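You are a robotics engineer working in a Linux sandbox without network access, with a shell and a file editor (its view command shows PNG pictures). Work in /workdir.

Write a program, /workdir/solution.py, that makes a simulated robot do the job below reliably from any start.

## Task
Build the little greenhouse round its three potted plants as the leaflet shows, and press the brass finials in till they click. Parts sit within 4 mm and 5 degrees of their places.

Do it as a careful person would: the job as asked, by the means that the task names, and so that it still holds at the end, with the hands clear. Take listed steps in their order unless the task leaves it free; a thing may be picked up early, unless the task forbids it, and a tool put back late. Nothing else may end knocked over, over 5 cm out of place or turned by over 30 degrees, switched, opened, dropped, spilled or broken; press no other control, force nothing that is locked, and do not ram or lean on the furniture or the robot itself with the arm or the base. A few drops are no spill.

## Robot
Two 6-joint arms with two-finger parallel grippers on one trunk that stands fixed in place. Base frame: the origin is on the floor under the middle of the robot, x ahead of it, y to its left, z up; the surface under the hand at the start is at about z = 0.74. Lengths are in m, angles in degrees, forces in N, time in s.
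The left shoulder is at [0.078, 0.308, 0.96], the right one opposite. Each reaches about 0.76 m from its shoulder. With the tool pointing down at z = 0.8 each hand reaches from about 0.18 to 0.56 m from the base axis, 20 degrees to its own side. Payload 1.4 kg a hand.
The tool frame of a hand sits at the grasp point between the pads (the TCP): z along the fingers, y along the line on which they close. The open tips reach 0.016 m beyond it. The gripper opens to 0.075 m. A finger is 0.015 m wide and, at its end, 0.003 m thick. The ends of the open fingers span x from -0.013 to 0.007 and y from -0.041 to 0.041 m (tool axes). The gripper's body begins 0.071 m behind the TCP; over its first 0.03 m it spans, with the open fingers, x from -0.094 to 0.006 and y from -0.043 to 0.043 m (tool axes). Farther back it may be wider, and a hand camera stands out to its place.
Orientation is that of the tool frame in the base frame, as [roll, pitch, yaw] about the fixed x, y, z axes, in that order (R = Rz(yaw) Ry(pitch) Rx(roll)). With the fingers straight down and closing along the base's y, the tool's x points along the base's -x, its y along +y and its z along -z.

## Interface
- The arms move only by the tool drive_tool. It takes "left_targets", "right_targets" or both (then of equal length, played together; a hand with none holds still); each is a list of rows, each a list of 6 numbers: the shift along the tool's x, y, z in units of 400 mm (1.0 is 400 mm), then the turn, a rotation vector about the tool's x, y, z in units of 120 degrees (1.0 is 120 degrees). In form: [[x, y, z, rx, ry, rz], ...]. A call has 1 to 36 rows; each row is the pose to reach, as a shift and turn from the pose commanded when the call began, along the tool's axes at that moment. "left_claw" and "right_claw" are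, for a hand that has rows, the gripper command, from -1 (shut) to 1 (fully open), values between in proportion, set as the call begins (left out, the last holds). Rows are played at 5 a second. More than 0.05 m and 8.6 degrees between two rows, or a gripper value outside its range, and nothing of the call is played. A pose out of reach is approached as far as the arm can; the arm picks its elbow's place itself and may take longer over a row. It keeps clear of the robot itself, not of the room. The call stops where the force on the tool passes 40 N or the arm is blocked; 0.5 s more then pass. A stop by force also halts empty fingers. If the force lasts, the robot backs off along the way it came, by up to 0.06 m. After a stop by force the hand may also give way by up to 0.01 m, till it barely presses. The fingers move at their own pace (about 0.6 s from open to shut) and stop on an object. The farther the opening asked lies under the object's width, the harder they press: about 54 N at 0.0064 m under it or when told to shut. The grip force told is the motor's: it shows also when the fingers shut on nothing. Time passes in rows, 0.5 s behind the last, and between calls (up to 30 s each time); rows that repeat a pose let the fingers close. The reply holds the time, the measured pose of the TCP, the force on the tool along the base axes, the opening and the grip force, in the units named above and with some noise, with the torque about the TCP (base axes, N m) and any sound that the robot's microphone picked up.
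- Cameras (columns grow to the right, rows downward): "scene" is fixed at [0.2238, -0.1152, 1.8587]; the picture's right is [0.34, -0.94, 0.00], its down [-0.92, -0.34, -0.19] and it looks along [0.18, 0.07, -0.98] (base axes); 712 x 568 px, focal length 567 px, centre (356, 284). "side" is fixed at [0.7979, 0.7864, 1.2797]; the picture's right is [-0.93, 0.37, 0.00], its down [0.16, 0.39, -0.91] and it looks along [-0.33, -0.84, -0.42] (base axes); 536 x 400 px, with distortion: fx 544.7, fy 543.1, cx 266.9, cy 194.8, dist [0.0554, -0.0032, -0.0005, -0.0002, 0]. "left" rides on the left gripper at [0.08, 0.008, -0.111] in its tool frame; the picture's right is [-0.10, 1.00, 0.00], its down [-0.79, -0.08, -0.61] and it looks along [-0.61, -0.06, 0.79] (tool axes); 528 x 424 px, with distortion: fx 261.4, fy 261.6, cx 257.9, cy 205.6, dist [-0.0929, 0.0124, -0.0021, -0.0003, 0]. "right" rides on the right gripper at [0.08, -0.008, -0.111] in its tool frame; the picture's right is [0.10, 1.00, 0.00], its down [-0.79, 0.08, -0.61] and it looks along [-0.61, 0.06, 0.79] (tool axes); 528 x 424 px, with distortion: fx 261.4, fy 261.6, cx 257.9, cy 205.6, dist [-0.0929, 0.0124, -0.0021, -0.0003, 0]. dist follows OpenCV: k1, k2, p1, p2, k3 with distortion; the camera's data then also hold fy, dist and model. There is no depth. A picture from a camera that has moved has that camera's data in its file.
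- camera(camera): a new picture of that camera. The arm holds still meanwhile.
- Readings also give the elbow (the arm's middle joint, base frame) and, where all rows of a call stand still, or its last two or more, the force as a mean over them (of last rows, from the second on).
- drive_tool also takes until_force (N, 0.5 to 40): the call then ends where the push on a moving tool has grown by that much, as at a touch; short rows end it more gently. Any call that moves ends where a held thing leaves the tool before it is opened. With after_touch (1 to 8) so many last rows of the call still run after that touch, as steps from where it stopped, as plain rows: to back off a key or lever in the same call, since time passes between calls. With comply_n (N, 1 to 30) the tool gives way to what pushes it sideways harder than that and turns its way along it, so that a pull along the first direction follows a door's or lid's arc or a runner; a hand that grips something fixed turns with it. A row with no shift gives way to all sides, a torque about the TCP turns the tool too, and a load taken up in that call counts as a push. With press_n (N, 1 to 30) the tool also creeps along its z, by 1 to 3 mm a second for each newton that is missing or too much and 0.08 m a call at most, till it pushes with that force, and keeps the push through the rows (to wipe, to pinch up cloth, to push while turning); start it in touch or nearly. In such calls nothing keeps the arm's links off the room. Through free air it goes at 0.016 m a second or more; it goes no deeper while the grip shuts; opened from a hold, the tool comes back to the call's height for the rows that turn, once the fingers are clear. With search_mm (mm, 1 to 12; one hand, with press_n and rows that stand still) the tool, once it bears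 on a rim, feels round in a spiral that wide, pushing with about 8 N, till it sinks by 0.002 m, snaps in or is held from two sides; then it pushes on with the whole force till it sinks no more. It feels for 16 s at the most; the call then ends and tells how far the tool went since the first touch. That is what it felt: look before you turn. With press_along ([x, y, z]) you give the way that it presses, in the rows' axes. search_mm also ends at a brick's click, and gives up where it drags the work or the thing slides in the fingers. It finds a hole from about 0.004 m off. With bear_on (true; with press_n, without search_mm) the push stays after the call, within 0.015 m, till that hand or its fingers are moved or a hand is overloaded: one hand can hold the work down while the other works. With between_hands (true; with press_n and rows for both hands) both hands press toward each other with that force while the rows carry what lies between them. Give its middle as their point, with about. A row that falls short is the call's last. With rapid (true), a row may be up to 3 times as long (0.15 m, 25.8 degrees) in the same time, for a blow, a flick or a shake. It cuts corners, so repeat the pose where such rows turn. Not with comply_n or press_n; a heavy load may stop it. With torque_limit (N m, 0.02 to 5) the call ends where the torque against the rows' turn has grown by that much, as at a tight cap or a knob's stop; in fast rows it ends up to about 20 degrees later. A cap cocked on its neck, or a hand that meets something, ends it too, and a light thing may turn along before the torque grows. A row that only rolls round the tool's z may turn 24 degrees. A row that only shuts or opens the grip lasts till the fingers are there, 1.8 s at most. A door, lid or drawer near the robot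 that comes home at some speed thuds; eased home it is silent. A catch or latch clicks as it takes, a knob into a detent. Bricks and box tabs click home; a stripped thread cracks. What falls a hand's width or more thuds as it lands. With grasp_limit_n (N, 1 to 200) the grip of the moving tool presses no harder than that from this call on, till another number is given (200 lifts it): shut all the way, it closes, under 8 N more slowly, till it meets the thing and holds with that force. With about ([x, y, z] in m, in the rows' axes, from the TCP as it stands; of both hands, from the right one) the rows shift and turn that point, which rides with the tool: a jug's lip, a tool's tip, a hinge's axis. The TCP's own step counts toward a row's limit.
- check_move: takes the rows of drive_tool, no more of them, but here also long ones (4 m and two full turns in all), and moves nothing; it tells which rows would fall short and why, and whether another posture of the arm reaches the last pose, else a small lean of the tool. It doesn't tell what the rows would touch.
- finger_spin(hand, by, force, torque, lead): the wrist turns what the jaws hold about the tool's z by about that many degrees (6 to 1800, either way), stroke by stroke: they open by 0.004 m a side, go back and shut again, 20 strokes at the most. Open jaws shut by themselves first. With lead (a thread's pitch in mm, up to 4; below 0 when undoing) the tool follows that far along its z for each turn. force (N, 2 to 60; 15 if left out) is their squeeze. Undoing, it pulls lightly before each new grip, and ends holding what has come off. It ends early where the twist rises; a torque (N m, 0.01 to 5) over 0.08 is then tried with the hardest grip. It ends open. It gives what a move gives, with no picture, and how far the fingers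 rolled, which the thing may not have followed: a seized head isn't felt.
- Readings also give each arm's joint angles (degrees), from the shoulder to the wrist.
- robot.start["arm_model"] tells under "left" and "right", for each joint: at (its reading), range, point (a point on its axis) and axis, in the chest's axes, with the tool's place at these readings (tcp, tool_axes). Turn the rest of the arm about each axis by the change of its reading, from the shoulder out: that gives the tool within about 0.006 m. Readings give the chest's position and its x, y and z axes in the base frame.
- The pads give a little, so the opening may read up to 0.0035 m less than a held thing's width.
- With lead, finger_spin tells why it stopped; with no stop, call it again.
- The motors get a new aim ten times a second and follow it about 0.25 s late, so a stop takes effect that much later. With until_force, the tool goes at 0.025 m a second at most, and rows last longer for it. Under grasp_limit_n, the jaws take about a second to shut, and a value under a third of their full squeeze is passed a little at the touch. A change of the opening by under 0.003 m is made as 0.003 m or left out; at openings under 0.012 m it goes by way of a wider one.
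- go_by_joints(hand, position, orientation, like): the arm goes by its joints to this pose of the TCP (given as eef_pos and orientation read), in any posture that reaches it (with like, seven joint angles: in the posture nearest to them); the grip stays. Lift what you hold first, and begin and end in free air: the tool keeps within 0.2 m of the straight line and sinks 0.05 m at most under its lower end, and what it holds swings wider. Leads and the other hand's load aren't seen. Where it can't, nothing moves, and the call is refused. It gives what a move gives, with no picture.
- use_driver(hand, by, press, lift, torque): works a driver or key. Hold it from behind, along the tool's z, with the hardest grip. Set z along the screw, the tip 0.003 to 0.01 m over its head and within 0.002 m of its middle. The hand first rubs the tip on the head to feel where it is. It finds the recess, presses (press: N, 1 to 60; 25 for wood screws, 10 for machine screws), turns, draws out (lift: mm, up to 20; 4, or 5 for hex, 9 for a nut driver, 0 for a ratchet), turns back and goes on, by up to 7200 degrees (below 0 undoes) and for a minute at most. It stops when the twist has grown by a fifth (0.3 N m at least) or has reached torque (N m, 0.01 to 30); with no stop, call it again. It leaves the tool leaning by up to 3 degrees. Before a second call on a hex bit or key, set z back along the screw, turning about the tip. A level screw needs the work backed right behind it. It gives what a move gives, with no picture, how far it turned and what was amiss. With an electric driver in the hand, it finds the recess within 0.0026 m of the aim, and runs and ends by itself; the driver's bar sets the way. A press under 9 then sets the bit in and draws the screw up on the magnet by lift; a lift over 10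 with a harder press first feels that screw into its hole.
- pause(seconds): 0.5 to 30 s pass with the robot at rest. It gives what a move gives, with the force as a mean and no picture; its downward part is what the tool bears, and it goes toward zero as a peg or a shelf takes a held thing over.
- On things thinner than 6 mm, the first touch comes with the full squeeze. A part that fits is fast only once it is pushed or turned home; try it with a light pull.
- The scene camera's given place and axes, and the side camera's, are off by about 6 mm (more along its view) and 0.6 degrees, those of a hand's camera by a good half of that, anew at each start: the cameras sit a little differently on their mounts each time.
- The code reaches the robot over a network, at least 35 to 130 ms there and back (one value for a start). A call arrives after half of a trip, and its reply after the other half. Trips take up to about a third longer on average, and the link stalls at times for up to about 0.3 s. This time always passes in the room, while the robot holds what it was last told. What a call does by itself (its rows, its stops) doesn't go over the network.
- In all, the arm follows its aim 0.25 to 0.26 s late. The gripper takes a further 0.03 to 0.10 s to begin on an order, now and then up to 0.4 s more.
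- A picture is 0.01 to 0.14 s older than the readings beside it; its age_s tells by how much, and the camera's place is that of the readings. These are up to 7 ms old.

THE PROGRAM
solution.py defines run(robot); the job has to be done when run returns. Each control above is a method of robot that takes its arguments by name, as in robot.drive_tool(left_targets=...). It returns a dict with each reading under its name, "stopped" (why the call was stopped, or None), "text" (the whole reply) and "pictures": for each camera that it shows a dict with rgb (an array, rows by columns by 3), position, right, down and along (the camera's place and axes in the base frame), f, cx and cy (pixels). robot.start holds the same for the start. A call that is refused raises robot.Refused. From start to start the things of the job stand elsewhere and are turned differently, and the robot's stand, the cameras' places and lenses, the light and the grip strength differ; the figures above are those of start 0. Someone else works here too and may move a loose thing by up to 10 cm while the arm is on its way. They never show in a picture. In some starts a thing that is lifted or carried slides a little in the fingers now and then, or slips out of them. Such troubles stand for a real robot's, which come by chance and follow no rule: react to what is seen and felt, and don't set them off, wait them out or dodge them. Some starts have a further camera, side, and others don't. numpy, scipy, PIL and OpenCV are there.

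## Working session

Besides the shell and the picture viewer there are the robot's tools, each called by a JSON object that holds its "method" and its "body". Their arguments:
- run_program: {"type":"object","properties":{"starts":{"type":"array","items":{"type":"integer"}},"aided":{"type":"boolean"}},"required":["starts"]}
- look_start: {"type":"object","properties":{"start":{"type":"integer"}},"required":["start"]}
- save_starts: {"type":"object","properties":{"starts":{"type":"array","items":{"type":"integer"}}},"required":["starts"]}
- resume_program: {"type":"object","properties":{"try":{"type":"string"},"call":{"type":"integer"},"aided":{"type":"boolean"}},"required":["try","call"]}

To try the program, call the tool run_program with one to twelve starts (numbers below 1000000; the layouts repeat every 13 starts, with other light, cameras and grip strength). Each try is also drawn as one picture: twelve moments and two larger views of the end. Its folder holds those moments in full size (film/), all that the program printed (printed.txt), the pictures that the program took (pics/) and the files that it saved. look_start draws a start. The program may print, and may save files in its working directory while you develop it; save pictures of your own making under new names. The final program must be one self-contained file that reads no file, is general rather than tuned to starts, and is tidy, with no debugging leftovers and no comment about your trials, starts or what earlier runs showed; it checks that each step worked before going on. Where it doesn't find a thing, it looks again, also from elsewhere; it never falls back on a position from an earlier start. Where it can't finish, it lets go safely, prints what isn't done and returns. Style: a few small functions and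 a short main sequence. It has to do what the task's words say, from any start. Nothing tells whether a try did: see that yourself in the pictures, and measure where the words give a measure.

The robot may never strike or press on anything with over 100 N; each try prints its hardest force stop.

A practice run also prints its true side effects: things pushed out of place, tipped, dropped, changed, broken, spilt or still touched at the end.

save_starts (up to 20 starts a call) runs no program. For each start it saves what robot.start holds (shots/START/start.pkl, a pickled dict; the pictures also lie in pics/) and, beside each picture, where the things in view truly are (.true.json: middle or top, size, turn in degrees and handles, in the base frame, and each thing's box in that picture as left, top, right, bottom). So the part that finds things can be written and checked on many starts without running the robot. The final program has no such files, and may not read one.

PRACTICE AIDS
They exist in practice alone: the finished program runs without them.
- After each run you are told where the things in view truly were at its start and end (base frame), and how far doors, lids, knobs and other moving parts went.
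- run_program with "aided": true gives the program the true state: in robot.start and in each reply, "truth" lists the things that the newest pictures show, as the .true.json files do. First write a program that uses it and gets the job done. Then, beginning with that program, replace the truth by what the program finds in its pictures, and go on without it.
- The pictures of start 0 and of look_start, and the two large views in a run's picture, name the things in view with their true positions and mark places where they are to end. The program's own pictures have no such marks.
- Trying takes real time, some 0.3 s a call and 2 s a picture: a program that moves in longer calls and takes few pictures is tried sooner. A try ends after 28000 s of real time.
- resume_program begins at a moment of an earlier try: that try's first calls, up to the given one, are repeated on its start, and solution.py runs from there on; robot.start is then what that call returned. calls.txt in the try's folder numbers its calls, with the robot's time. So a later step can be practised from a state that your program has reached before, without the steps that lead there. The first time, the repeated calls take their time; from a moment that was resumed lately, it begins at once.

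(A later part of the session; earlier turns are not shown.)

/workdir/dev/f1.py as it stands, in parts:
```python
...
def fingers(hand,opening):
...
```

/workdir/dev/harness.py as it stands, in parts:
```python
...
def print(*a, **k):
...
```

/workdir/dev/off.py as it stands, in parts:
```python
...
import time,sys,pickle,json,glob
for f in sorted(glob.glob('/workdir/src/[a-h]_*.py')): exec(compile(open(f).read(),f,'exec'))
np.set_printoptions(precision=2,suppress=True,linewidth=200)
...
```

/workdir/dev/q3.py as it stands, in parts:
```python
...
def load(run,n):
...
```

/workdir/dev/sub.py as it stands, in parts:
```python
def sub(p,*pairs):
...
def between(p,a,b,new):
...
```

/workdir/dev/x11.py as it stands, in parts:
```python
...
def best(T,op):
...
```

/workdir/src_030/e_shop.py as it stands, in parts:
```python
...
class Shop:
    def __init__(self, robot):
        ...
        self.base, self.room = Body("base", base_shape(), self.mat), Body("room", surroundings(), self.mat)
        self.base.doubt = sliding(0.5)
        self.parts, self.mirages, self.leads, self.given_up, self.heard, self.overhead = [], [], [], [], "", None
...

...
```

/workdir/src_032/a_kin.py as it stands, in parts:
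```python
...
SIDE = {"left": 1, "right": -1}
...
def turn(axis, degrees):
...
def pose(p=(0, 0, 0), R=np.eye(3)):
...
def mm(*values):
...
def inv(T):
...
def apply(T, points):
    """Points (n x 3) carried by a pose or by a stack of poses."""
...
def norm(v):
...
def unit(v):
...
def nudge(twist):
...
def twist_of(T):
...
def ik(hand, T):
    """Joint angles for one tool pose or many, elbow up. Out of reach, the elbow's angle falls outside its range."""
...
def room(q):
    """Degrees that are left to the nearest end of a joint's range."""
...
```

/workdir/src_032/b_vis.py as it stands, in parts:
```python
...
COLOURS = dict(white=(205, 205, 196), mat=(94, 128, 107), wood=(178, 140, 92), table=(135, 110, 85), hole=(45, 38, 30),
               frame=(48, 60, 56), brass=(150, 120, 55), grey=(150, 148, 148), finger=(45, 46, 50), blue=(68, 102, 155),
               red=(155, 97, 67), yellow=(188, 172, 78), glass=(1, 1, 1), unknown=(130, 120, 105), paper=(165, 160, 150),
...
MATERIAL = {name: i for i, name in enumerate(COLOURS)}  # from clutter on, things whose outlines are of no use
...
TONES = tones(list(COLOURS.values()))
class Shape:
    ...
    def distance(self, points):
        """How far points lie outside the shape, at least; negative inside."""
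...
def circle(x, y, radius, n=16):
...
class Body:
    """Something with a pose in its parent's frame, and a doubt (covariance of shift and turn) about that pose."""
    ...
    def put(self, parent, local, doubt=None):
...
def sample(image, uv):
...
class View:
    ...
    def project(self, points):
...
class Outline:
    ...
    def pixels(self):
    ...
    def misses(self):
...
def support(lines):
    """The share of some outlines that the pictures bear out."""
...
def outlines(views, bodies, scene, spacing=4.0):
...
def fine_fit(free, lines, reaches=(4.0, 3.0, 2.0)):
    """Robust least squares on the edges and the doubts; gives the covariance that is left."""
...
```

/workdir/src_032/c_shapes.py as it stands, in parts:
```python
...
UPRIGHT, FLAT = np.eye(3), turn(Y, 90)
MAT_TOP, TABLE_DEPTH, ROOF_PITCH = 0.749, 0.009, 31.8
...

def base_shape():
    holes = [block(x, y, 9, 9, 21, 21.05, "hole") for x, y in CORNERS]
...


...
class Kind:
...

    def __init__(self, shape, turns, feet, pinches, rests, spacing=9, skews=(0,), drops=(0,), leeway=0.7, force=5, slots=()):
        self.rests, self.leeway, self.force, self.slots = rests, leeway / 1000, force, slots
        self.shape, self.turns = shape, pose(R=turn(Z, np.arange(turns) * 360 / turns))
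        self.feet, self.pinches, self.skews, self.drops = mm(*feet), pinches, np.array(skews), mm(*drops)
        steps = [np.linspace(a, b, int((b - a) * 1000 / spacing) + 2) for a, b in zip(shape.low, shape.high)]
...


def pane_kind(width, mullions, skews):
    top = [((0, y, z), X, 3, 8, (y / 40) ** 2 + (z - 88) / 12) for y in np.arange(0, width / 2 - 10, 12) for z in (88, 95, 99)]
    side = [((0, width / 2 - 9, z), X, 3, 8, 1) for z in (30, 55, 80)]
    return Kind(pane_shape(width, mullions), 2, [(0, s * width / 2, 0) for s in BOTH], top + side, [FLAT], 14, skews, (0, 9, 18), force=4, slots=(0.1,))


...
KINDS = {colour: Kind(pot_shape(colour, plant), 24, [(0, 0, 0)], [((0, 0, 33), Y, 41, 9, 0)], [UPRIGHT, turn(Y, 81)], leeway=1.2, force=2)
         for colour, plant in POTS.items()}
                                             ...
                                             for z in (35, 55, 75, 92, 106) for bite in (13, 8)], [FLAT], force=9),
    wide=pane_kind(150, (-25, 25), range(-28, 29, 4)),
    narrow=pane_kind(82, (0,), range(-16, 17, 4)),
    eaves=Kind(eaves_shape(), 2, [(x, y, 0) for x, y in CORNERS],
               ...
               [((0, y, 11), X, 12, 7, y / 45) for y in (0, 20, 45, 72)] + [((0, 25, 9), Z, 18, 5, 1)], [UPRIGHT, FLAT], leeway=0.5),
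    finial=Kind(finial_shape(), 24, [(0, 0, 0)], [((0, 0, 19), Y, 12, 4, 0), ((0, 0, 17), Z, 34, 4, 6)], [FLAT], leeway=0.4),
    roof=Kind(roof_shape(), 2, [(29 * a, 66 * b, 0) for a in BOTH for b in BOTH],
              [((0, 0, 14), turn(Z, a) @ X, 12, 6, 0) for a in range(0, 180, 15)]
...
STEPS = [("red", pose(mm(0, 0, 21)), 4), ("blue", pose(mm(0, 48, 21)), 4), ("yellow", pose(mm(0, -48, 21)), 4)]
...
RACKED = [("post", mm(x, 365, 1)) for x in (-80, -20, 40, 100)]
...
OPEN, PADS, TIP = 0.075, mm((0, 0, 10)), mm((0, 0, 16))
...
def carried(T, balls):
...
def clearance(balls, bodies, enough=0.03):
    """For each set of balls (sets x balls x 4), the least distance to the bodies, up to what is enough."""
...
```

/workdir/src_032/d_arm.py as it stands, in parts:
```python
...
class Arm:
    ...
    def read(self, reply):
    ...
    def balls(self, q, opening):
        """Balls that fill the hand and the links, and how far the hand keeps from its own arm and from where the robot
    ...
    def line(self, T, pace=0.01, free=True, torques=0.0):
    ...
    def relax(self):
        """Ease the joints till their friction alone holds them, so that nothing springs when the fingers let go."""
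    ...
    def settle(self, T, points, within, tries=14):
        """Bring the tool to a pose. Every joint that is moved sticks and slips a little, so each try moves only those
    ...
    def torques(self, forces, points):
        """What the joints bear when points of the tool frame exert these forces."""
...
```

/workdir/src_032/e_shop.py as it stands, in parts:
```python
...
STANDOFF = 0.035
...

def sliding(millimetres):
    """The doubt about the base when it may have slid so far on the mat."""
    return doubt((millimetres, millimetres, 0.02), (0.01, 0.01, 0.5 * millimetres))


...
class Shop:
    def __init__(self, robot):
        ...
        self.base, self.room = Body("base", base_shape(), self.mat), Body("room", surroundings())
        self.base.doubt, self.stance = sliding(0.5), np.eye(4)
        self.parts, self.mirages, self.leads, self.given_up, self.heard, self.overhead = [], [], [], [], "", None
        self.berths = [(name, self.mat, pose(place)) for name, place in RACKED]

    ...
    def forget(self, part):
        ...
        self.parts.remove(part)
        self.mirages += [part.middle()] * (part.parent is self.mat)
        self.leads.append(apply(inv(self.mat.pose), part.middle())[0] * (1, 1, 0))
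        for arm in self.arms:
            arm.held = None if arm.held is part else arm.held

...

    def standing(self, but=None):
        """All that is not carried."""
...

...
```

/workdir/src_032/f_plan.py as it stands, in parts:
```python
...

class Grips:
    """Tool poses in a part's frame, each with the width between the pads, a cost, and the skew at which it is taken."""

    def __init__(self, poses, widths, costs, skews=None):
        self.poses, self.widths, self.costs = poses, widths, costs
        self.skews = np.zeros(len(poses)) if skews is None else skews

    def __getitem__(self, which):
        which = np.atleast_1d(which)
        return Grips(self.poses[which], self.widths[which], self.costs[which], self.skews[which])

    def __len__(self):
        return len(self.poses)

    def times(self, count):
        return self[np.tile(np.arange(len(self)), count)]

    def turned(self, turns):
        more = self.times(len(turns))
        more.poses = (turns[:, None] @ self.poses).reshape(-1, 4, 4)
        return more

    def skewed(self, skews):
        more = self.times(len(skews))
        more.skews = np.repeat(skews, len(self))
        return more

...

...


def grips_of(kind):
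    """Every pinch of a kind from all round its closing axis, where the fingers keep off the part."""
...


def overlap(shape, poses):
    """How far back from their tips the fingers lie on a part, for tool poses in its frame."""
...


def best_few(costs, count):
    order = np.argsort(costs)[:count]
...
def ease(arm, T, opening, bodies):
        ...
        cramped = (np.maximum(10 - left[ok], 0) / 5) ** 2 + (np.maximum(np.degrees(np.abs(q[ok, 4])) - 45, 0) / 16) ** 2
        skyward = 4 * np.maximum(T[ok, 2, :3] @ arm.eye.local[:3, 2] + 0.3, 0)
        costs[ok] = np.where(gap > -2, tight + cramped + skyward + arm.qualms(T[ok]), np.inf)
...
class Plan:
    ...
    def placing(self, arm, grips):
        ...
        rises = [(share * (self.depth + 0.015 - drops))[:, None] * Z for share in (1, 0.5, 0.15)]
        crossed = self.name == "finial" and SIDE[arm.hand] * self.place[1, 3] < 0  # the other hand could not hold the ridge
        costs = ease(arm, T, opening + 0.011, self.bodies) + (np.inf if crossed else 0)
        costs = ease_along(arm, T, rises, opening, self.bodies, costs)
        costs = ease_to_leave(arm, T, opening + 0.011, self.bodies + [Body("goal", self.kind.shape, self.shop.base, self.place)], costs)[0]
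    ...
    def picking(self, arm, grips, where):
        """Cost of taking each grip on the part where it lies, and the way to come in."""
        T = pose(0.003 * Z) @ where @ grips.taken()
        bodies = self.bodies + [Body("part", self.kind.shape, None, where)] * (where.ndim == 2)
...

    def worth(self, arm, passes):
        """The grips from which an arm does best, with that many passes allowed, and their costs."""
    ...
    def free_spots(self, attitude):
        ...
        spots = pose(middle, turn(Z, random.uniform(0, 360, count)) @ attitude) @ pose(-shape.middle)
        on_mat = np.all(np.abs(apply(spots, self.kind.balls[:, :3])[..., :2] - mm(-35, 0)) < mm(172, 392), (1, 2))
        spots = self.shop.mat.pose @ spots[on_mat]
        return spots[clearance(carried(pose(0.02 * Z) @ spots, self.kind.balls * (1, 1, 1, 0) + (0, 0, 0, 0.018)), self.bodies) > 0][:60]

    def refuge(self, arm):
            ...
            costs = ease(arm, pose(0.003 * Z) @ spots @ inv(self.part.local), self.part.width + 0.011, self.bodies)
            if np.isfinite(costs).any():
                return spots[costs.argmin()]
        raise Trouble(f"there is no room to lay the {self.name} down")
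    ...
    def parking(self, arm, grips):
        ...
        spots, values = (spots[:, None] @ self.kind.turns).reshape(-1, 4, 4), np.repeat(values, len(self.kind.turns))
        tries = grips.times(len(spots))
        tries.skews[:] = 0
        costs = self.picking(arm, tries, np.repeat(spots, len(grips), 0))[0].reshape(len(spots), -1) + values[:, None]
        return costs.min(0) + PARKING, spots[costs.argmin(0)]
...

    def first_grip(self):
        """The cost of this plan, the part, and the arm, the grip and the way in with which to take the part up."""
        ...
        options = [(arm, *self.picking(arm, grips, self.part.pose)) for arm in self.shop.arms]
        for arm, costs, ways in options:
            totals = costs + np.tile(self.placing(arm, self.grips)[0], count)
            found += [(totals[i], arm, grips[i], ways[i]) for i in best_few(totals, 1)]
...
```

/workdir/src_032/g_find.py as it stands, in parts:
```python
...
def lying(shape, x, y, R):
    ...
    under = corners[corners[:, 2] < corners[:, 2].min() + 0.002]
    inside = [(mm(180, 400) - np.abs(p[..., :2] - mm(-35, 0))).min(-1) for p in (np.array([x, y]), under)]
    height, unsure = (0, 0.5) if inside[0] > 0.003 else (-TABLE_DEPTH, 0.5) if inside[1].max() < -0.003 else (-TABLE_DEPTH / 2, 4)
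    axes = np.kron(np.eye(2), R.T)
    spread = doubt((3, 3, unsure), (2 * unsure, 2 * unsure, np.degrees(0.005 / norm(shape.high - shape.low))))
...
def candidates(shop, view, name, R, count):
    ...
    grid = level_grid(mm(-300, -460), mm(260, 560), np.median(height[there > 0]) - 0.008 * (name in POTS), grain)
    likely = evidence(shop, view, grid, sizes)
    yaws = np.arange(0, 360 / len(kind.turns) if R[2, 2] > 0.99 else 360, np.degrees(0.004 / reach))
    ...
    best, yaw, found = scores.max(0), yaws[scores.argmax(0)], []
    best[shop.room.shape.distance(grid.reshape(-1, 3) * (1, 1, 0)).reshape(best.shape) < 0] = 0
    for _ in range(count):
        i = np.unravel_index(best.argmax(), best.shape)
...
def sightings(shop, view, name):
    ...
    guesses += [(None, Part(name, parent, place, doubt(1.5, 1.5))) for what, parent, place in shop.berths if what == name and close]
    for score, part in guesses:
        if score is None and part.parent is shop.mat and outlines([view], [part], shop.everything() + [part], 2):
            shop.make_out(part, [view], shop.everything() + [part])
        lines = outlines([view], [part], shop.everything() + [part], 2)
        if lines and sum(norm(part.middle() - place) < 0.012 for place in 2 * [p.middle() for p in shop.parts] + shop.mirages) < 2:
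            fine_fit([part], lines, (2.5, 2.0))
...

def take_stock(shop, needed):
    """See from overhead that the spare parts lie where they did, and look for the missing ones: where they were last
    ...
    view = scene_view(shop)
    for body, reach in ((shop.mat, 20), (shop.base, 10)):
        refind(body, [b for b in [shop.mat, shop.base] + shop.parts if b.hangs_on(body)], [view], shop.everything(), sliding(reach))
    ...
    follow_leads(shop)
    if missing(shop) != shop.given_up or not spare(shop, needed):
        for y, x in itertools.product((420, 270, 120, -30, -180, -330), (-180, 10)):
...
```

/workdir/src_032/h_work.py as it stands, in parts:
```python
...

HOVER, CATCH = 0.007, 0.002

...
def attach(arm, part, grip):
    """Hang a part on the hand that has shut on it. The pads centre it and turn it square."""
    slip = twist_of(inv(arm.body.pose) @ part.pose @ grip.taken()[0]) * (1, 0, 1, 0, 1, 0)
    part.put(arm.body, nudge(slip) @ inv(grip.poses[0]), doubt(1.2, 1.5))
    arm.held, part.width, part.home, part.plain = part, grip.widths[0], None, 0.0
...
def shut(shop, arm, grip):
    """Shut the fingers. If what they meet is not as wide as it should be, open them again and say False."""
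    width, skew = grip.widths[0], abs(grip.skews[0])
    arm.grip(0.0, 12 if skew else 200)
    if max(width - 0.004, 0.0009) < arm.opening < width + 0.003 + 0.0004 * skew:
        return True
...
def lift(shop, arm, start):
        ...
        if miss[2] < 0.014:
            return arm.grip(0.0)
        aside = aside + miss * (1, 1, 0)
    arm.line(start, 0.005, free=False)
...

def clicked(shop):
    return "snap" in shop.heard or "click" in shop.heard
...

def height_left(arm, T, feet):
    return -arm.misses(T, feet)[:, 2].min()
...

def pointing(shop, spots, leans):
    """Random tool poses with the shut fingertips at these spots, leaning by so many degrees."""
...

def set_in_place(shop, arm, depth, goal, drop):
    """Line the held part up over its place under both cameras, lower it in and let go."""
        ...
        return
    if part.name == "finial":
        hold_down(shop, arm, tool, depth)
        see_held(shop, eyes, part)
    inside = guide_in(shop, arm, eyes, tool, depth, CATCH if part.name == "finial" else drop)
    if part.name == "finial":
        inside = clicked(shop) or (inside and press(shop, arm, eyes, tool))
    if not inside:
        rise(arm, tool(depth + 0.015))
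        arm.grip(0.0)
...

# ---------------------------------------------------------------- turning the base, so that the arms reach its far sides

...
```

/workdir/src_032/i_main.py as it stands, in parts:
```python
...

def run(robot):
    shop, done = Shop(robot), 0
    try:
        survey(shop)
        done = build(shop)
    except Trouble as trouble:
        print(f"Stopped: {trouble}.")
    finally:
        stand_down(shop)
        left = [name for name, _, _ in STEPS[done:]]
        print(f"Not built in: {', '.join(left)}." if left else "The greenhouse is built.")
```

```bash
cd /workdir; grep -h "search" runs/032_start47/log.txt | cut -c1-260 | head -5; grep -h "search" runs/032_start51/log.txt | cut -c1-260 | head -4; cat > dev/q5.py <<'E'
exec(open('/workdir/dev/q3.py').read().split("if __name__")[0])
for a in sys.argv[1:]:
    r,n=a.split(':');shop,v=load(r,int(n));print(a,v.eye.name,missing(shop),(apply(inv(shop.mat.pose),v.eye.pose[:3,3])*1000).round())
    kind=KINDS['finial']
    for score,x,y,R in candidates(shop,v,'finial',FLAT,5):
        part=Part('finial',shop.mat,*lying(kind.shape,x,y,R));z0=part.local[2,3]
        lines=outlines([v],[part],shop.everything()+[part],2)
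        if lines: fine_fit([part],lines,(2.5,2.))
        others=[b for b in shop.standing() if b is not shop.room]
        print('  %.2f (%.0f,%.0f) yaw %.0f z0 %.0f ->'%(score,x*1000,y*1000,np.degrees(np.arctan2(R[1,2],R[0,2])),z0*1000),apply(part.local,kind.shape.middle)[0]*1000,'borne %.2f n %d'%(support(lines),sum(len(o.points) for o in lines)),'clear %.1f'%(1000*clearance(carried(pose(0.005*Z)@part.pose,kind.balls)[None],others)[0]))
E
python dev/q5.py 032_start47:39 032_start47:43 032_start51:39 032_start51:43
```

```text
[8]   search scene camera ['eaves', 'ridge', 'roof', 'roof', 'red', 'blue', 'yellow', 'finial', 'finial'] [('eaves', 0.51, [60.0, -306.0, 0.0]), ('ridge', 0.73, [-113.0, -361.0, -0.0]), ('roof', 0.51, [-65.0, -225.0, 0.0]), ('roof', 0.36, [-185.0, -251.0, 0.0]
[39]   search scene camera ['finial'] [('finial', 0.25, [-222.0, 204.0, -3.0])]
[43]   search eye ['finial'] []
[47]   search eye ['finial'] []
[51]   search eye ['finial'] []
[8]   search scene camera ['eaves', 'ridge', 'roof', 'roof', 'red', 'blue', 'yellow', 'finial', 'finial'] [('eaves', 0.64, [61.0, -217.0, 0.0]), ('ridge', 0.58, [-131.0, -365.0, 0.0]), ('roof', 0.58, [-160.0, -225.0, 0.0]), ('roof', 0.58, [-77.0, -230.0, 0.0])
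[39]   search scene camera ['yellow', 'finial'] [('yellow', 0.25, [-235.0, -54.0, -9.0]), ('finial', 0.21, [-219.0, 207.0, -3.0])]
[43]   search eye ['yellow', 'finial'] []
[47]   search eye ['yellow', 'finial'] []
032_start47:39 scene ['finial'] [[-359. -212. 1115.]]
  0.26 (-294,552) yaw 76 z0 -3 -> [-294.   552.    -3.1] borne 0.00 n 131 clear 30.0
  0.25 (-266,552) yaw 93 z0 -3 -> [-266.2  551.9   -3.1] borne 0.37 n 129 clear 30.0
  0.24 (-290,-454) yaw 170 z0 -3 -> [-290.  -454.    -3.1] borne 0.00 n 108 clear 30.0
  0.23 (-238,210) yaw 153 z0 -3 -> [-236.2  212.4   -3. ] borne 0.68 n 114 clear 3.8
  0.22 (-280,558) yaw 0 z0 -3 -> [-279.9  558.    -3.1] borne 0.00 n 101 clear 30.0
032_start47:43 eye ['finial'] [[-136.  324.  267.]]
  0.33 (-230,222) yaw 178 z0 -3 -> [-230.8  220.7   -3. ] borne 0.28 n 106 clear -1.6
  0.24 (-294,362) yaw 102 z0 -3 -> [-294.   362.    -3.1] borne 0.00 n 61 clear 30.0
  0.22 (-106,362) yaw -105 z0 6 -> [-104.8  362.5    6. ] borne 0.07 n 112 clear -4.3
  0.20 (-256,316) yaw 102 z0 -3 -> [-255.8  316.2   -3.1] borne 0.00 n 62 clear 30.0
  0.20 (-294,76) yaw -80 z0 -3 -> [-294.    76.    -3.1] borne 0.00 n 98 clear 30.0
032_start51:39 scene ['yellow', 'finial'] [[-492.  122. 1416.]]
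  0.25 (-290,-454) yaw 170 z0 -3 -> [-290.  -454.    -3.1] borne 0.00 n 152 clear 30.0
  0.22 (-226,192) yaw -114 z0 -3 -> [-224.9  191.3   -3.1] borne 0.54 n 129 clear 0.4
  0.22 (30,-106) yaw 161 z0 6 -> [  30.4 -105.2    5.9] borne 0.17 n 114 clear -4.8
  0.21 (-280,556) yaw 170 z0 -3 -> [-280.   556.    -3.1] borne 0.00 n 144 clear 30.0
  0.21 (256,-442) yaw -80 z0 -3 -> [ 256.  -442.    -3.1] borne 0.00 n 127 clear 30.0
032_start51:43 eye ['yellow', 'finial'] [[-251.  209.  292.]]
  0.27 (-224,194) yaw -114 z0 1 -> [-224.2  193.2    1.6] borne 0.35 n 105 clear 1.5
  0.25 (-230,384) yaw -88 z0 -3 -> [-229.6  384.6   -3. ] borne 0.26 n 44 clear 6.4
  0.24 (-290,206) yaw 136 z0 -3 -> [-290.3  205.5   -3.1] borne 0.17 n 109 clear 30.0
  0.24 (24,424) yaw -156 z0 -3 -> [ 23.7 423.9  -3.1] borne 0.27 n 101 clear 14.0
  0.18 (106,424) yaw -148 z0 -3 -> [106.  423.9  -3.1] borne 0.18 n 55 clear 12.5
```

```bash
cd /workdir; cat > dev/q6.py <<'E'
exec(open('/workdir/dev/q3.py').read().split("if __name__")[0])
ims=[]
for a in sys.argv[1:]:
    r,n,x,y=a.split(':');shop,v=load(r,int(n));x,y=float(x),float(y)
    u=v.project(apply(shop.mat.pose,mm(x,y,-3)))[0].astype(int);h=25 if 'scene' in v.eye.name else 45
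    im=np.pad(v.raw[...,::-1],((h,h),(h,h),(0,0)))[u[1]:u[1]+2*h,u[0]:u[0]+2*h]
    ims.append(cv2.resize(im,(300,300),interpolation=cv2.INTER_CUBIC))
cv2.imwrite('/tmp/a.jpg',np.hstack(ims))
E
python dev/q6.py 032_start47:39:-232:212 032_start47:43:-232:212 032_start51:39:-225:191 032_start51:43:-225:191
```

```text
(no output)
```

View /tmp/a.jpg

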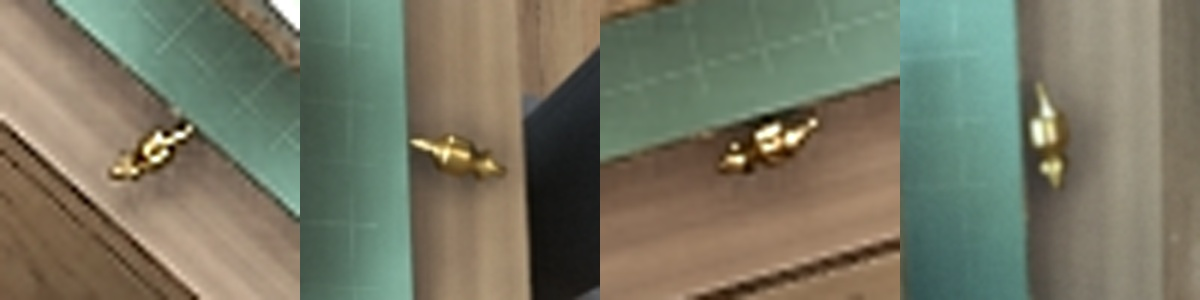

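```bash
cd /workdir; cat > dev/q5.py <<'E'
exec(open('/workdir/dev/q3.py').read().split("if __name__")[0])
for a in sys.argv[1:]:
    r,n=a.split(':');shop,v=load(r,int(n));eye=apply(inv(shop.mat.pose),v.eye.pose[:3,3])[0];print(a,v.eye.name,missing(shop),(eye*1000).round())
    kind=KINDS['finial'];shop.parts=[p for p in shop.parts if p.name!='finial' or p.home is not None]
    for score,x,y,R in candidates(shop,v,'finial',FLAT,4):
        t0=time.time()
        z=lying(kind.shape,x,y,R)[0][2,3]-.006;x,y=(x,y)+(eye[:2]-(x,y))*z/eye[2]
        part=Part('finial',shop.mat,*lying(kind.shape,x,y,R));z0=part.local[2,3]
        if outlines([v],[part],shop.everything()+[part],2): shop.make_out(part,[v],shop.everything()+[part])
        lines=outlines([v],[part],shop.everything()+[part],2)
        if lines: fine_fit([part],lines,(2.5,2.))
        others=[b for b in shop.standing() if b is not shop.room];R=part.local
        print('  %.2f (%.0f,%.0f) yaw %.0f z0 %.0f ->'%(score,x*1000,y*1000,np.degrees(np.arctan2(R[1,2],R[0,2])),z0*1000),(apply(part.local,kind.shape.middle)[0]*1000).round(),'borne %.2f n %d'%(support(lines),sum(len(o.points) for o in lines)),'clear %.1f'%(1000*clearance(carried(pose(0.005*Z)@part.pose,kind.balls)[None],others)[0]),'%.1fs'%(time.time()-t0))
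E
python dev/q5.py 032_start47:39 032_start47:43 032_start51:39 032_start51:43; grep -h "search eye.*('finial" runs/03[12]*/log.txt | cut -c1-170 | head -20
```

```text
032_start47:39 scene ['finial'] [-359. -212. 1115.]
  0.37 (-160,332) yaw -131 z0 6 -> [-161.  332.    6.] borne 0.78 n 129 clear 2.5 0.1s
  0.26 (-293,558) yaw 76 z0 -3 -> [-293.  558.   -3.] borne 0.00 n 132 clear 30.0 0.1s
  0.25 (-265,558) yaw -87 z0 -3 -> [-266.  558.   -3.] borne 0.35 n 130 clear 30.0 0.1s
  0.24 (-289,-456) yaw 170 z0 -3 -> [-289. -456.   -3.] borne 0.00 n 110 clear 30.0 0.1s
032_start47:43 eye ['finial'] [-136.  324.  267.]
  0.50 (-160,332) yaw -138 z0 6 -> [-161.  331.    6.] borne 0.82 n 105 clear 3.0 0.1s
  0.33 (-233,219) yaw -9 z0 -3 -> [-234.  215.   -3.] borne 0.67 n 109 clear 0.1 0.2s
  0.24 (-299,363) yaw 102 z0 -3 -> [-299.  363.   -3.] borne 0.00 n 84 clear 30.0 0.1s
  0.22 (-106,362) yaw -100 z0 6 -> [-98. 369.   6.] borne 0.36 n 47 clear -9.6 0.2s
032_start51:39 scene ['yellow', 'finial'] [-492.  122. 1416.]
  0.49 (-90,334) yaw -132 z0 6 -> [-91. 331.   6.] borne 0.72 n 146 clear 1.3 0.1s
  0.25 (-289,-458) yaw 170 z0 -3 -> [-289. -458.   -3.] borne 0.00 n 152 clear 30.0 0.1s
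  0.22 (-224,192) yaw 69 z0 1 -> [-225.  194.    1.] borne 0.50 n 129 clear 3.1 0.1s
  0.22 (30,-106) yaw -16 z0 6 -> [  31. -101.    6.] borne 0.20 n 72 clear -8.4 0.1s
032_start51:43 eye ['yellow', 'finial'] [-251.  209.  292.]
  0.46 (-92,332) yaw -129 z0 6 -> [-91. 331.   6.] borne 0.78 n 112 clear 0.8 0.1s
  0.27 (-224,194) yaw 65 z0 1 -> [-223.  199.    1.] borne 0.49 n 104 clear 2.8 0.2s
  0.25 (-229,389) yaw 94 z0 -3 -> [-230.  390.   -3.] borne 0.43 n 43 clear 7.3 0.1s
  0.24 (-291,206) yaw 136 z0 -3 -> [-293.  203.   -3.] borne 0.28 n 110 clear 30.0 0.2s
[1123]   search eye ['finial'] [('finial', 0.55, [-142.0, -74.0, 6.0])]
[43]   search eye ['finial', 'finial'] [('finial', 0.4, [-240.0, 310.0, -3.0])]
[51]   search eye ['finial'] [('finial', 0.35, [-161.0, 463.0, -3.0])]
[717]   search eye ['finial', 'wide'] [('finial', 0.28, [-231.0, 310.0, -3.0])]
[1938]   search eye ['finial', 'finial'] [('finial', 0.47, [-147.0, 347.0, 6.0])]
```

```bash
cd /workdir; cat > dev/q7.py <<'E'
exec(open('/workdir/dev/q3.py').read().split("if __name__")[0])
for r,n,x,y,z,yaw in (('032_start47',39,-236,212,-3,-15),('032_start47',43,-234,215,-3,-9),('032_start51',39,-225,193,-3,69),('032_start51',43,-223,199,-3,65),('032_start47',43,-161,331,6,-138),('032_start51',43,-91,331,6,-129),('032_start51',39,-91,331,6,-129)):
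    shop,v=load(r,n);R=turn(Z,float(yaw))
    P=np.array([(a,b,0) for a in np.arange(-8,8,1.) for b in np.arange(-3,3.1,1)])@R.T+(x,y,z);Q=np.array([(a,b,0) for a in np.arange(-12,12,1.) for b in (-11,11)])@R.T+(x,y,z)
    t=[sample(v.tones,v.project(apply(shop.mat.pose,p/1000))[:,None])[:,0] for p in (P,Q)]
    print(r,n,'in',np.median(t[0],0).round(2).tolist(),t[0].std(0).round(2).tolist(),'out',np.median(t[1],0).round(2).tolist(),t[1].std(0).round(2).tolist())
print(TONES[[MATERIAL[m] for m in ('brass','table','mat','wood')]].round(2).tolist())
E
python dev/q7.py | sed 's/0000[0-9]*//g; s/9999[0-9]*//g'
```

```text
032_start47 39 in [2.0, 0.17, -0.31] [0.1, 0.05, 0.07] out [2.16, 0.14, -0.15] [0.05, 0.00, 0.02]
032_start47 43 in [2.07, 0.18, -0.43] [0.15, 0.05, 0.09] out [2.14, 0.15, -0.18] [0.03, 0.00, 0.00]
032_start51 39 in [1.98, 0.23, -0.38] [0.15, 0.07, 0.12] out [2.10, 0.2, -0.20] [0.1, 0.14, 0.07]
032_start51 43 in [2.02, 0.07, -0.2] [0.14, 0.03, 0.11] out [2.15, 0.01, -0.1] [0.07, 0.15, 0.07]
032_start47 43 in [2.11, 0.12, -0.38] [0.14, 0.05, 0.1] out [2.19, -0.28, 0.02] [0.05, 0.01, 0.00]
032_start51 43 in [2.18, 0.02, -0.28] [0.14, 0.05, 0.1] out [2.16, -0.37, 0.10] [0.10, 0.07, 0.05]
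032_start51 39 in [2.15, 0.21, -0.43] [0.15, 0.07, 0.11] out [2.14, -0.17, -0.03] [0.07, 0.05, 0.03]
[[2.13, 0.2, -0.55], [2.16, 0.18, -0.23], [2.16, -0.28, -0.01], [2.24, 0.21, -0.34]]
```

```bash
cd /workdir; cat > /tmp/e1.py <<'E'
exec(open('/workdir/dev/sub.py').read())
S='/workdir/src/'
sub(S+'b_vis.py','brass=(150, 120, 55)','brass=(135, 113, 62)')
sub(S+'c_shapes.py',
 'spacing=9, skews=(0,), drops=(0,)','spacing=9, drops=(0,)',
 'self.feet, self.pinches, self.skews, self.drops = mm(*feet), pinches, np.array(skews), mm(*drops)','self.feet, self.pinches, self.drops = mm(*feet), pinches, mm(*drops)',
 'def pane_kind(width, mullions, skews):','def pane_kind(width, mullions):',
 '[FLAT], 14, skews, (0, 9, 18)','[FLAT], 14, (0, 9, 18)',
 'pane_kind(150, (-25, 25), range(-28, 29, 4))','pane_kind(150, (-25, 25))',
 'pane_kind(82, (0,), range(-16, 17, 4))','pane_kind(82, (0,))',
 '((0, 0, 17), Z, 34, 4, 6)], [FLAT], leeway=0.4)','((0, 0, 17), Z, 34, 4, 6)], [FLAT],\n                drops=(2,), leeway=0.4)',
 'def base_shape():','''def margin(points):
    """How far points in the frame of the mat lie within its edge."""
    return (mm(180, 400) - np.abs(points[..., :2] - mm(-35, 0))).min(-1)


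def base_shape():''')
f=S+'f_plan.py'
between(f,'class Grips:','def grips_of','''class Grips:
    """Tool poses in a part's frame, each with the width between the pads and a cost."""

    def __init__(self, poses, widths, costs):
        self.poses, self.widths, self.costs = poses, widths, costs

    def __getitem__(self, which):
        which = np.atleast_1d(which)
        return Grips(self.poses[which], self.widths[which], self.costs[which])

    def __len__(self):
        return len(self.poses)

    def times(self, count):
        return self[np.tile(np.arange(len(self)), count)]

    def turned(self, turns):
        more = self.times(len(turns))
        more.poses = (turns[:, None] @ self.poses).reshape(-1, 4, 4)
        return more

    def opening(self):
        return np.minimum(self.widths + 0.018, OPEN)


''')
between(f,'def overlap(','def best_few','')
sub(f,'''        crossed = self.name == "finial" and SIDE[arm.hand] * self.place[1, 3] < 0  # the other hand could not hold the ridge
        costs = ease(arm, T, opening + 0.011, self.bodies) + (np.inf if crossed else 0)
''','''        costs = ease(arm, T, opening + 0.011, self.bodies)
''',
'''        skyward = 4''','''        elbow = np.degrees(q[ok, 2])  # a stretched arm is unsteady, and the robot holds a tightly folded one back
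        cramped += (np.maximum(-42 - elbow, 0) / 12) ** 2 + (np.maximum(elbow - 25, 0) / 10) ** 2
        skyward = 4''',
'''        tries = grips.times(len(spots))
        tries.skews[:] = 0
        costs = self.picking(arm, tries, np.repeat''','''        costs = self.picking(arm, grips.times(len(spots)), np.repeat''',
'''        on_mat = np.all(np.abs(apply(spots, self.kind.balls[:, :3])[..., :2] - mm(-35, 0)) < mm(172, 392), (1, 2))
        spots = self.shop.mat.pose @ spots[on_mat]
''','''        spots = self.shop.mat.pose @ spots[margin(apply(spots, self.kind.balls[:, :3])).min(1) > 0.008]
''',
'''            if np.isfinite(costs).any():
                return spots[costs.argmin()]''','''            if np.isfinite(costs).any():
                return spots[(costs - 25 * clearance(carried(spots, self.kind.balls), [self.shop.base], 0.08)).argmin()]''')
between(f,'        T = pose(0.003 * Z) @ where @ grips.taken()','    def worth','''        T = pose(0.003 * Z) @ where @ grips.poses
        bodies = self.bodies + [Body("part", self.kind.shape, None, where)] * (where.ndim == 2)
        costs = np.where(np.abs(T[:, 2, 1]) > 0.1, 3 if where.ndim == 2 and np.abs(where[2, :3]).max() < 0.995 else np.inf, 0.0)
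        costs = ease_along(arm, T, [0 * Z, 0.03 * Z], grips.opening(), bodies, costs)
        return ease_to_leave(arm, T, grips.opening(), bodies, costs)

''')
between(f,'    def first_grip','        for arm, costs, ways in options:\n            totals','''    def pickings(self):
        """All grips on the part as it lies, and for each arm their costs and ways in."""
        grips = self.grips.turned(self.kind.turns)
        return grips, [(arm, *self.picking(arm, grips, self.part.pose)) for arm in self.shop.arms]

    def easiest_grip(self):
        """Like first_grip, for a part that is only to be laid down elsewhere."""
        grips, options = self.pickings()
        found = [(costs[i] + grips.costs[i], arm, grips[i], ways[i]) for arm, costs, ways in options for i in best_few(costs + grips.costs, 1)]
        cost, *first = min(found, key=lambda f: f[0], default=(np.inf,))
        return cost, self.part, *first

    def first_grip(self):
        """The cost of this plan, the part, and the arm, the grip and the way in with which to take the part up."""
        (grips, options), found = self.pickings(), []
''')
sub(f,'np.tile(self.placing(arm, self.grips)[0], count)','np.tile(self.placing(arm, self.grips)[0], len(self.kind.turns))')

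f=S+'e_shop.py'
sub(f,'self.base.doubt, self.stance = sliding(0.5), np.eye(4)','self.base.doubt = sliding(0.5)',
'''        self.mirages += [part.middle()] * (part.parent is self.mat)
        self.leads.append(apply(inv(self.mat.pose), part.middle())[0] * (1, 1, 0))
''','''        spot = apply(inv(self.mat.pose), part.middle())[0]
        self.mirages += [spot] * (part.parent is self.mat)
        self.leads.append(spot * (1, 1, 0))
''',
'"""The doubt about the base when it may have slid so far on the mat."""','"""The doubt about the base or the mat when it may have slid so far."""',
'''    def standing(self, but=None):''','''    def holder(self):
        return next((arm for arm in self.arms if arm.held), None)

    def standing(self, but=None):''')

f=S+'g_find.py'
sub(f,'''    inside = [(mm(180, 400) - np.abs(p[..., :2] - mm(-35, 0))).min(-1) for p in (np.array([x, y]), under)]
    height, unsure = (0, 0.5) if inside[0] > 0.003 else (-TABLE_DEPTH, 0.5) if inside[1].max() < -0.003 else (-TABLE_DEPTH / 2, 4)
''','''    on, beside = margin(np.array([x, y])) > 0.003, margin(under).max() < 0
    height, unsure = (0, 0.5) if on else (-TABLE_DEPTH, 0.7) if beside else (-TABLE_DEPTH / 2, 4)
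''',
'''    likely = evidence''','''    grid[..., 2] -= TABLE_DEPTH * (margin(grid) < 0)
    likely = evidence''',
'''    best[shop.room.shape.distance(grid.reshape(-1, 3) * (1, 1, 0)).reshape(best.shape) < 0] = 0
''','''    ground = apply(shop.mat.pose, grid.reshape(-1, 3) * (1, 1, 0) + 0.005 * Z)
    gaps = [body.shape.distance(apply(inv(body.pose), ground)).reshape(best.shape) for body in (shop.mat, shop.room)]
    best[(np.min(gaps, 0) < 0.004) | (np.min(gaps, 0) > 0.0145)] = 0  # in a rack or behind the leaflet, or off the table
''',
'''        if score is None and part.parent is shop.mat and outlines''','''        if close and part.parent is shop.mat and outlines''',
'''    for score, part in guesses:
''','''    taken = 2 * [p.middle() for p in shop.parts] + [apply(shop.mat.pose, spot)[0] for spot in shop.mirages]
    for score, part in guesses:
''',
'for place in 2 * [p.middle() for p in shop.parts] + shop.mirages) < 2','for place in taken) < 2',
'''    for body, reach in ((shop.mat, 20), (shop.base, 10)):''','''    for body, reach in ((shop.mat, 6), (shop.mat, 20), (shop.base, 10)):''',
'def take_stock(shop, needed):','def take_stock(shop, needed=None):',
'or not spare(shop, needed):','or (needed and not spare(shop, needed)):')

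f=S+'h_work.py'
sub(f,'HOVER, CATCH = 0.007, 0.002','HOVER = 0.007','grip.taken()[0]','grip.poses[0]',
'''    width, skew = grip.widths[0], abs(grip.skews[0])
    arm.grip(0.0, 12 if skew else 200)
    if max(width - 0.004, 0.0009) < arm.opening < width + 0.003 + 0.0004 * skew:''','''    width = grip.widths[0]
    arm.grip(0.0)
    if max(width - 0.004, 0.0009) < arm.opening < width + 0.003:''',
'''            return arm.grip(0.0)
''','''            return
''',
'''    if part.name == "finial":
        hold_down(shop, arm, tool, depth)
        see_held(shop, eyes, part)
    inside = guide_in(shop, arm, eyes, tool, depth, CATCH if part.name == "finial" else drop)
    if part.name == "finial":
        inside = clicked(shop) or (inside and press(shop, arm, eyes, tool))
    if not inside:
''','''    if not (guide_in(shop, arm, eyes, tool, depth, drop) or clicked(shop, part)):
''')
between(f,'def clicked(shop):','def height_left','''def clicked(shop, part):
    return part.name == "finial" and ("snap" in shop.heard or "click" in shop.heard)


''')
between(f,'def pointing(','def set_in_place','')
between(f,'# ---------------------------------------------------------------- turning the base','','''def clamps(ridge, finial):
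    """Grips on the ridge with one finger under its end and the other over the finial that stands in it, and the way out."""
    end = np.sign(apply(inv(ridge.pose), finial.middle())[0, 1])
    yaw, dip, flip = np.array(list(itertools.product(np.arange(0, 360, 7.5), (6, 13, 20), (-90, 90)))).T
    R = turn(Z, yaw) @ turn(Y, 90 + dip) @ turn(Z, flip)
    poses = pose(mm(0, 76.5 * end, 22.5), R) @ pose(np.outer(0.004 - TIP[0, 2] + dip / 10000, Z))
    ways = unit(end * Y - poses[:, :3, 2] * (1, 1, 0)) @ ridge.pose[:3, :3].T
    return Grips(poses, np.full(len(R), 0.045), np.abs(dip - 13) / 14), ways


def clinch(shop, finial):
    """Press a finial home between the fingers. A push from above alone would tip the ridge, whose end overhangs."""
    ridge = next(p for p in shop.parts if p.name == "ridge")
    grips, ways = clamps(ridge, finial)
    passage = [ways * distance for distance in (0, 0.012, STANDOFF, 0.05)]
    costs = np.array([ease_along(arm, ridge.pose @ grips.poses, passage, grips.opening(), shop.standing(), np.zeros(len(grips)))
                      for arm in shop.arms]) + grips.costs
    if not np.isfinite(costs.min()):
        raise Trouble("neither hand can press the finial")
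    side, i = np.unravel_index(costs.argmin(), costs.shape)
    arm, grip, way = shop.arms[side], grips[i], ways[i]
    shop.go(arm, arm.ik(pose(0.05 * way) @ ridge.pose @ grip.poses[0]), grip.opening()[0])
    shop.look([arm], ridge)
    try:
        reach_round(shop, arm, ridge, grip, way, [arm])
        for force in (30, 200):
            if not clicked(shop, finial):
                arm.grip(0.0, force)
        arm.relax()
        arm.grip(grip.opening()[0])
    finally:
        arm.line(pose(0.05 * way) @ ridge.pose @ grip.poses[0], 0.007)
    shop.jolt(1.5)
    if not clicked(shop, finial):
        if not shop.look([arm], finial):
            shop.forget(finial)
        raise Trouble("the finial has not clicked")


# ---------------------------------------------------------------- sliding the mat, so that the arms reach the far side of the kit

# A rack by which the mat is drawn, the point about which it then swings, and how near the rack may come to the robot.
HANDLE, PIVOT, NEAREST = mm(-105, 200, 2.5), mm(-35, -515, 0), 0.32


def gather(shop):
    """Lift onto the mat one of the parts that lie beside it, where it would sweep them off the table. True if there is none."""
    if arm := shop.holder():
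        return set_down(shop, arm, Plan(shop, arm.held, np.eye(4), 0).refuge(arm))
    take_stock(shop)
    for part in shop.parts:
        if part.parent is shop.mat and margin(apply(part.local, part.shape.corners)).min() < 0 and part.local[2, 3] < 0.003:
            return pick(shop, *Plan(shop, part, np.eye(4), 0).easiest_grip())
    return True


def handle_grip(shop, arm, goal):
    """The tool pose on the mat with which the fingers straddle the handle best, both here and with the mat at the goal."""
    yaw, lean = np.array(list(itertools.product((90, -90), (0, -12, 12)))).T
    poses = pose(HANDLE, turn(Z, yaw) @ turn(Y, 180 + lean)) @ pose(-TIP[0])
    costs = ease_along(arm, shop.mat.pose @ poses, [0.002 * Z, 0.03 * Z, 0.06 * Z], 0.036, shop.standing(), np.zeros(len(poses)))
    costs += ease_along(arm, goal @ poses, [0 * Z, 0.06 * Z], 0.036, [], np.zeros(len(poses))) + np.abs(lean) / 24
    if not np.isfinite(costs.min()):
        raise Trouble("the mat can't be taken by its rack")
    return poses[costs.argmin()]


def drag(arm, goal):
    """Bring a hand that draws a load to a pose in short strokes, leaning into them more till the load yields."""
    start, force = arm.body.pose, 6
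    way = arm.misses(goal, TIP)[0] * (1, 1, 0)
    gone = lambda: -arm.misses(start, TIP)[0] @ unit(way)
    while (before := gone()) < norm(way) - 0.003 and force < 27:
        stroke = min(0.012, norm(way) - before)
        T = start @ nudge(twist_of(inv(start) @ goal) * (before + stroke) / norm(way))
        arm.line(T, 0.004, False, arm.torques(force * unit(way), TIP))
        force += 2 * (gone() - before < stroke / 2) - (gone() - before > stroke + 0.003)


def slide(shop, goal):
    """Have one go at sliding the mat to a pose. True if it is seen to lie there already."""
    take_stock(shop)
    if norm(apply(goal, HANDLE) - apply(shop.mat.pose, HANDLE))[0] < 0.012:
        return True
    arm = shop.arms[0]
    grip = handle_grip(shop, arm, goal)
    T = shop.mat.pose @ grip
    shop.go(arm, arm.ik(raised(T, 0.06)), 0.036)
    try:
        for height in (0.025, 0.012, 0):
            shop.look([arm])
            arm.line(raised(T, height))
            arm.settle(raised(T, height), PADS, (0.002, 0.002 if height else 0.0012, 0.035))
        arm.grip(0.0)
        if not 0.015 < arm.opening < 0.022:
            raise Trouble("the fingers have missed the rack")
        held = inv(arm.body.pose) @ shop.mat.pose
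        try:
            drag(arm, goal @ grip)
            arm.relax()
        finally:
            (x, y, _), (ahead, aside, _) = apply(arm.body.pose @ held, HANDLE)[0], (arm.body.pose @ held)[:3, 0]
            shop.mat.put(None, pose((x, y, MAT_TOP), turn(Z, np.degrees(np.arctan2(aside, ahead)))) @ pose(-HANDLE * (1, 1, 0)))
    finally:
        arm.grip(0.036)
        arm.line(raised(arm.body.pose, 0.06))
    return False


def draw_near(shop):
    swing = np.degrees((apply(shop.mat.pose, HANDLE)[0, 0] - NEAREST) / (HANDLE - PIVOT)[1])
    goal = shop.mat.pose @ pose(PIVOT, turn(Z, swing)) @ pose(-PIVOT)
    if swing > 1 and persist(shop, lambda: gather(shop), 24):
        persist(shop, lambda: slide(shop, goal), 5)


def put_back(shop):
    return persist(shop, lambda: slide(shop, pose(-0.003 * X) @ shop.room.pose), 6)


# ---------------------------------------------------------------- the steps of the leaflet

def persist(shop, work, tries):
    """Repeat some work, whatever goes wrong in it, till it says that it is done."""
    for arm in shop.arms:
        arm.shunned.clear()
    for _ in range(tries):
        try:
            if work():
                return True
        except (Trouble, ValueError, IndexError) as trouble:
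            print(f"A setback: {trouble}.")
            for arm in shop.arms:
                arm.shunned.append(arm.body.pose)
    return False


def pick(shop, cost, part, *first):
    if not np.isfinite(cost):
        shop.forget(part)
        raise Trouble(f"no grip on the {part.name} will do")
    take(shop, part, *first)


def carry_on(shop, arm, place, depth):
    """Take the held part one stage nearer to its place."""
    plan = Plan(shop, arm.held, place, depth)
    _, what, how = plan.onward(arm, held_grip(arm))[0]
    if what == "place":
        set_in_place(shop, arm, depth, *how)
    elif what == "pass":
        hand_over(shop, arm, plan, how)
    elif what or not arm.held.kind.slots:
        set_down(shop, arm, how if what else plan.refuge(arm))
    else:
        raise Trouble(f"no way on is found for the {arm.held.name} pane")


def sitting(shop, name, place):
    """The part that has been seen to sit at this place, if there is one, and the turn of the place that it has taken."""
    for part, goal in itertools.product(spare(shop, name), place @ KINDS[name].turns):
        off = norm(apply(part.local, part.shape.corners) - apply(goal, part.shape.corners)).max()
        if part.parent is shop.base and off < (0.008 if name == "finial" else 0.0036):
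            return part, goal


def advance(shop, name, place, depth):
    """Do the next thing that a step calls for. True once its part is built in."""
    if arm := shop.holder():
        carry_on(shop, arm, place, depth)
    elif not sitting(shop, name, place):
        take_stock(shop, name)
        if not spare(shop, name):
            shop.searches += 1
            raise (Trouble if shop.searches < 3 else GivingUp)(f"no {name} is in sight")
        if not sitting(shop, name, place):
            pick(shop, *min((Plan(shop, part, place, depth).first_grip() for part in spare(shop, name)), key=lambda f: f[0]))
    if not sitting(shop, name, place):
        return False
    part, goal = sitting(shop, name, place)
    if name == "finial" and not clicked(shop, part):
        clinch(shop, part)
    part.home = goal
    return True


def fit(shop, name, place, depth):
    shop.berths[len(RACKED):], shop.heard, shop.searches = [(name, shop.base, place)], "", 0
    return persist(shop, lambda: advance(shop, name, place, depth), 24)


def stand_down(shop):
    """Lay down whatever is still held, put the mat back, and take the hands away."""
    persist(shop, lambda: not shop.holder() or gather(shop), 5)
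    if shop.overhead and not shop.holder() and norm(twist_of(inv(shop.room.pose) @ shop.mat.pose)) > 0.03:
        put_back(shop)
    persist(shop, lambda: shop.clear_away() or True, 4)
''')
sub(S+'e_shop.py','''def sliding(''','''class GivingUp(Exception):
    """There is no use in trying on."""


def sliding(''','''        self.berths = [''','''        self.searches, self.berths = 0, [''')
open(S+'i_main.py','w').write('''

def run(robot):
    shop, left = Shop(robot), list(STEPS)
    try:
        survey(shop)
        for name, steps in itertools.groupby(STEPS, key=lambda step: step[0]):
            if name == "post":
                draw_near(shop)
            if name == "finial":
                put_back(shop)
            for _, place, depth in steps:
                if not fit(shop, name, place, depth / 1000):
                    raise GivingUp(f"the {name} can't be built in")
                left.pop(0)
    except (Trouble, GivingUp) as reason:
        print(f"Stopped: {reason}.")
    finally:
        stand_down(shop)
        print(f"Not built in: {', '.join(step[0] for step in left)}." if left else "The greenhouse is built.")
''')
E
python /tmp/e1.py && sed -i '/^KINDS\[.wide.\].skews/d' dev/q2.py && python dev/q5.py 032_start47:39 032_start47:43 032_start51:39 032_start51:43 2>&1 | tail -22
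```

```text
032_start47:39 scene ['finial'] [-359. -212. 1115.]
  0.42 (-160,332) yaw -131 z0 6 -> [-161.  332.    6.] borne 0.76 n 129 clear 2.5 0.1s
  0.29 (-265,558) yaw 103 z0 -3 -> [-266.  558.   -3.] borne 0.32 n 133 clear 30.0 0.1s
  0.29 (-233,215) yaw 162 z0 -3 -> [-234.  213.   -3.] borne 0.58 n 112 clear 0.4 0.1s
  0.26 (261,-424) yaw -78 z0 -3 -> [ 261. -423.   -3.] borne 0.04 n 83 clear 30.0 0.1s
032_start47:43 eye ['finial'] [-136.  324.  267.]
  0.54 (-160,332) yaw -138 z0 6 -> [-161.  331.    6.] borne 0.82 n 105 clear 3.0 0.1s
  0.33 (-241,214) yaw -23 z0 -3 -> [-235.  213.   -3.] borne 0.66 n 103 clear 2.6 0.2s
  0.24 (-275,61) yaw 26 z0 -3 -> [-275.   61.   -3.] borne 0.05 n 76 clear 22.6 0.1s
  0.24 (-106,362) yaw 75 z0 6 -> [-96. 365.   6.] borne 0.48 n 45 clear -9.6 0.3s
032_start51:39 scene ['yellow', 'finial'] [-492.  122. 1416.]
  0.52 (-90,334) yaw -131 z0 6 -> [-91. 331.   6.] borne 0.70 n 146 clear 1.2 0.1s
  0.28 (-222,196) yaw 68 z0 -3 -> [-222.  196.   -3.] borne 0.45 n 129 clear -1.2 0.2s
  0.26 (-271,559) yaw -12 z0 -3 -> [-271.  558.   -3.] borne 0.08 n 146 clear 30.0 0.1s
  0.25 (30,-106) yaw -18 z0 6 -> [  30. -104.    6.] borne 0.09 n 79 clear -5.5 0.1s
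032_start51:43 eye ['yellow', 'finial'] [-251.  209.  292.]
  0.52 (-92,332) yaw -129 z0 6 -> [-91. 331.   6.] borne 0.74 n 112 clear 0.8 0.1s
  0.34 (-223,194) yaw 77 z0 -3 -> [-224.  194.   -3.] borne 0.43 n 102 clear 0.3 0.2s
  0.28 (-229,396) yaw 93 z0 -3 -> [-230.  396.   -3.] borne 0.64 n 39 clear 7.4 0.2s
  0.21 (154,368) yaw 35 z0 -3 -> [154. 369.  -3.] borne 0.16 n 31 clear -3.0 0.1s
```

```bash
cd /workdir; sed -i '/^        z=lying/d' dev/q5.py; cat > dev/q6.py <<'E'
exec(open('/workdir/dev/q3.py').read().split("if __name__")[0])
ims=[]
for a in sys.argv[1:]:
    r,n,k=a.split(':');shop,v=load(r,int(n));kind=KINDS['finial'];shop.parts=[p for p in shop.parts if p.name!='finial' or p.home is not None]
    score,x,y,R=candidates(shop,v,'finial',FLAT,4)[int(k)];part=Part('finial',shop.mat,*lying(kind.shape,x,y,R));sc=shop.everything()+[part];shop.make_out(part,[v],sc)
    L=outlines([v],[part],sc,2);b=support(L);print(a,b,part.local[:3,3]*1000)
    u=v.project(part.middle()[None])[0].astype(int);h=25;s=8
    im=cv2.resize(np.pad(v.raw[...,::-1],((h,h),(h,h),(0,0)))[u[1]:u[1]+2*h,u[0]:u[0]+2*h],None,fx=s,fy=s,interpolation=cv2.INTER_CUBIC)
    for o in L:
        for p,ok,w in zip(o.pixels(),(np.abs(o.misses())<o.leeway)&o.found,o.sure): cv2.circle(im,tuple(((p-u+h+.5)*s).astype(int)),1+int(w>.5),(0,255,0) if ok else (255,0,255),-1)
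    ims.append(im)
cv2.imwrite('/tmp/a.jpg',np.hstack(ims))
E
python dev/q6.py 032_start51:43:1 032_start51:43:2 032_start51:43:0
```

```text
032_start51:43:1 0.4439489697300332 [-228.3  177.7   -3.1]
032_start51:43:2 0.5832651304404723 [-229.5  373.4   -3. ]
032_start51:43:0 0.7307249878368001 [-80.6 344.1   5.9]
```

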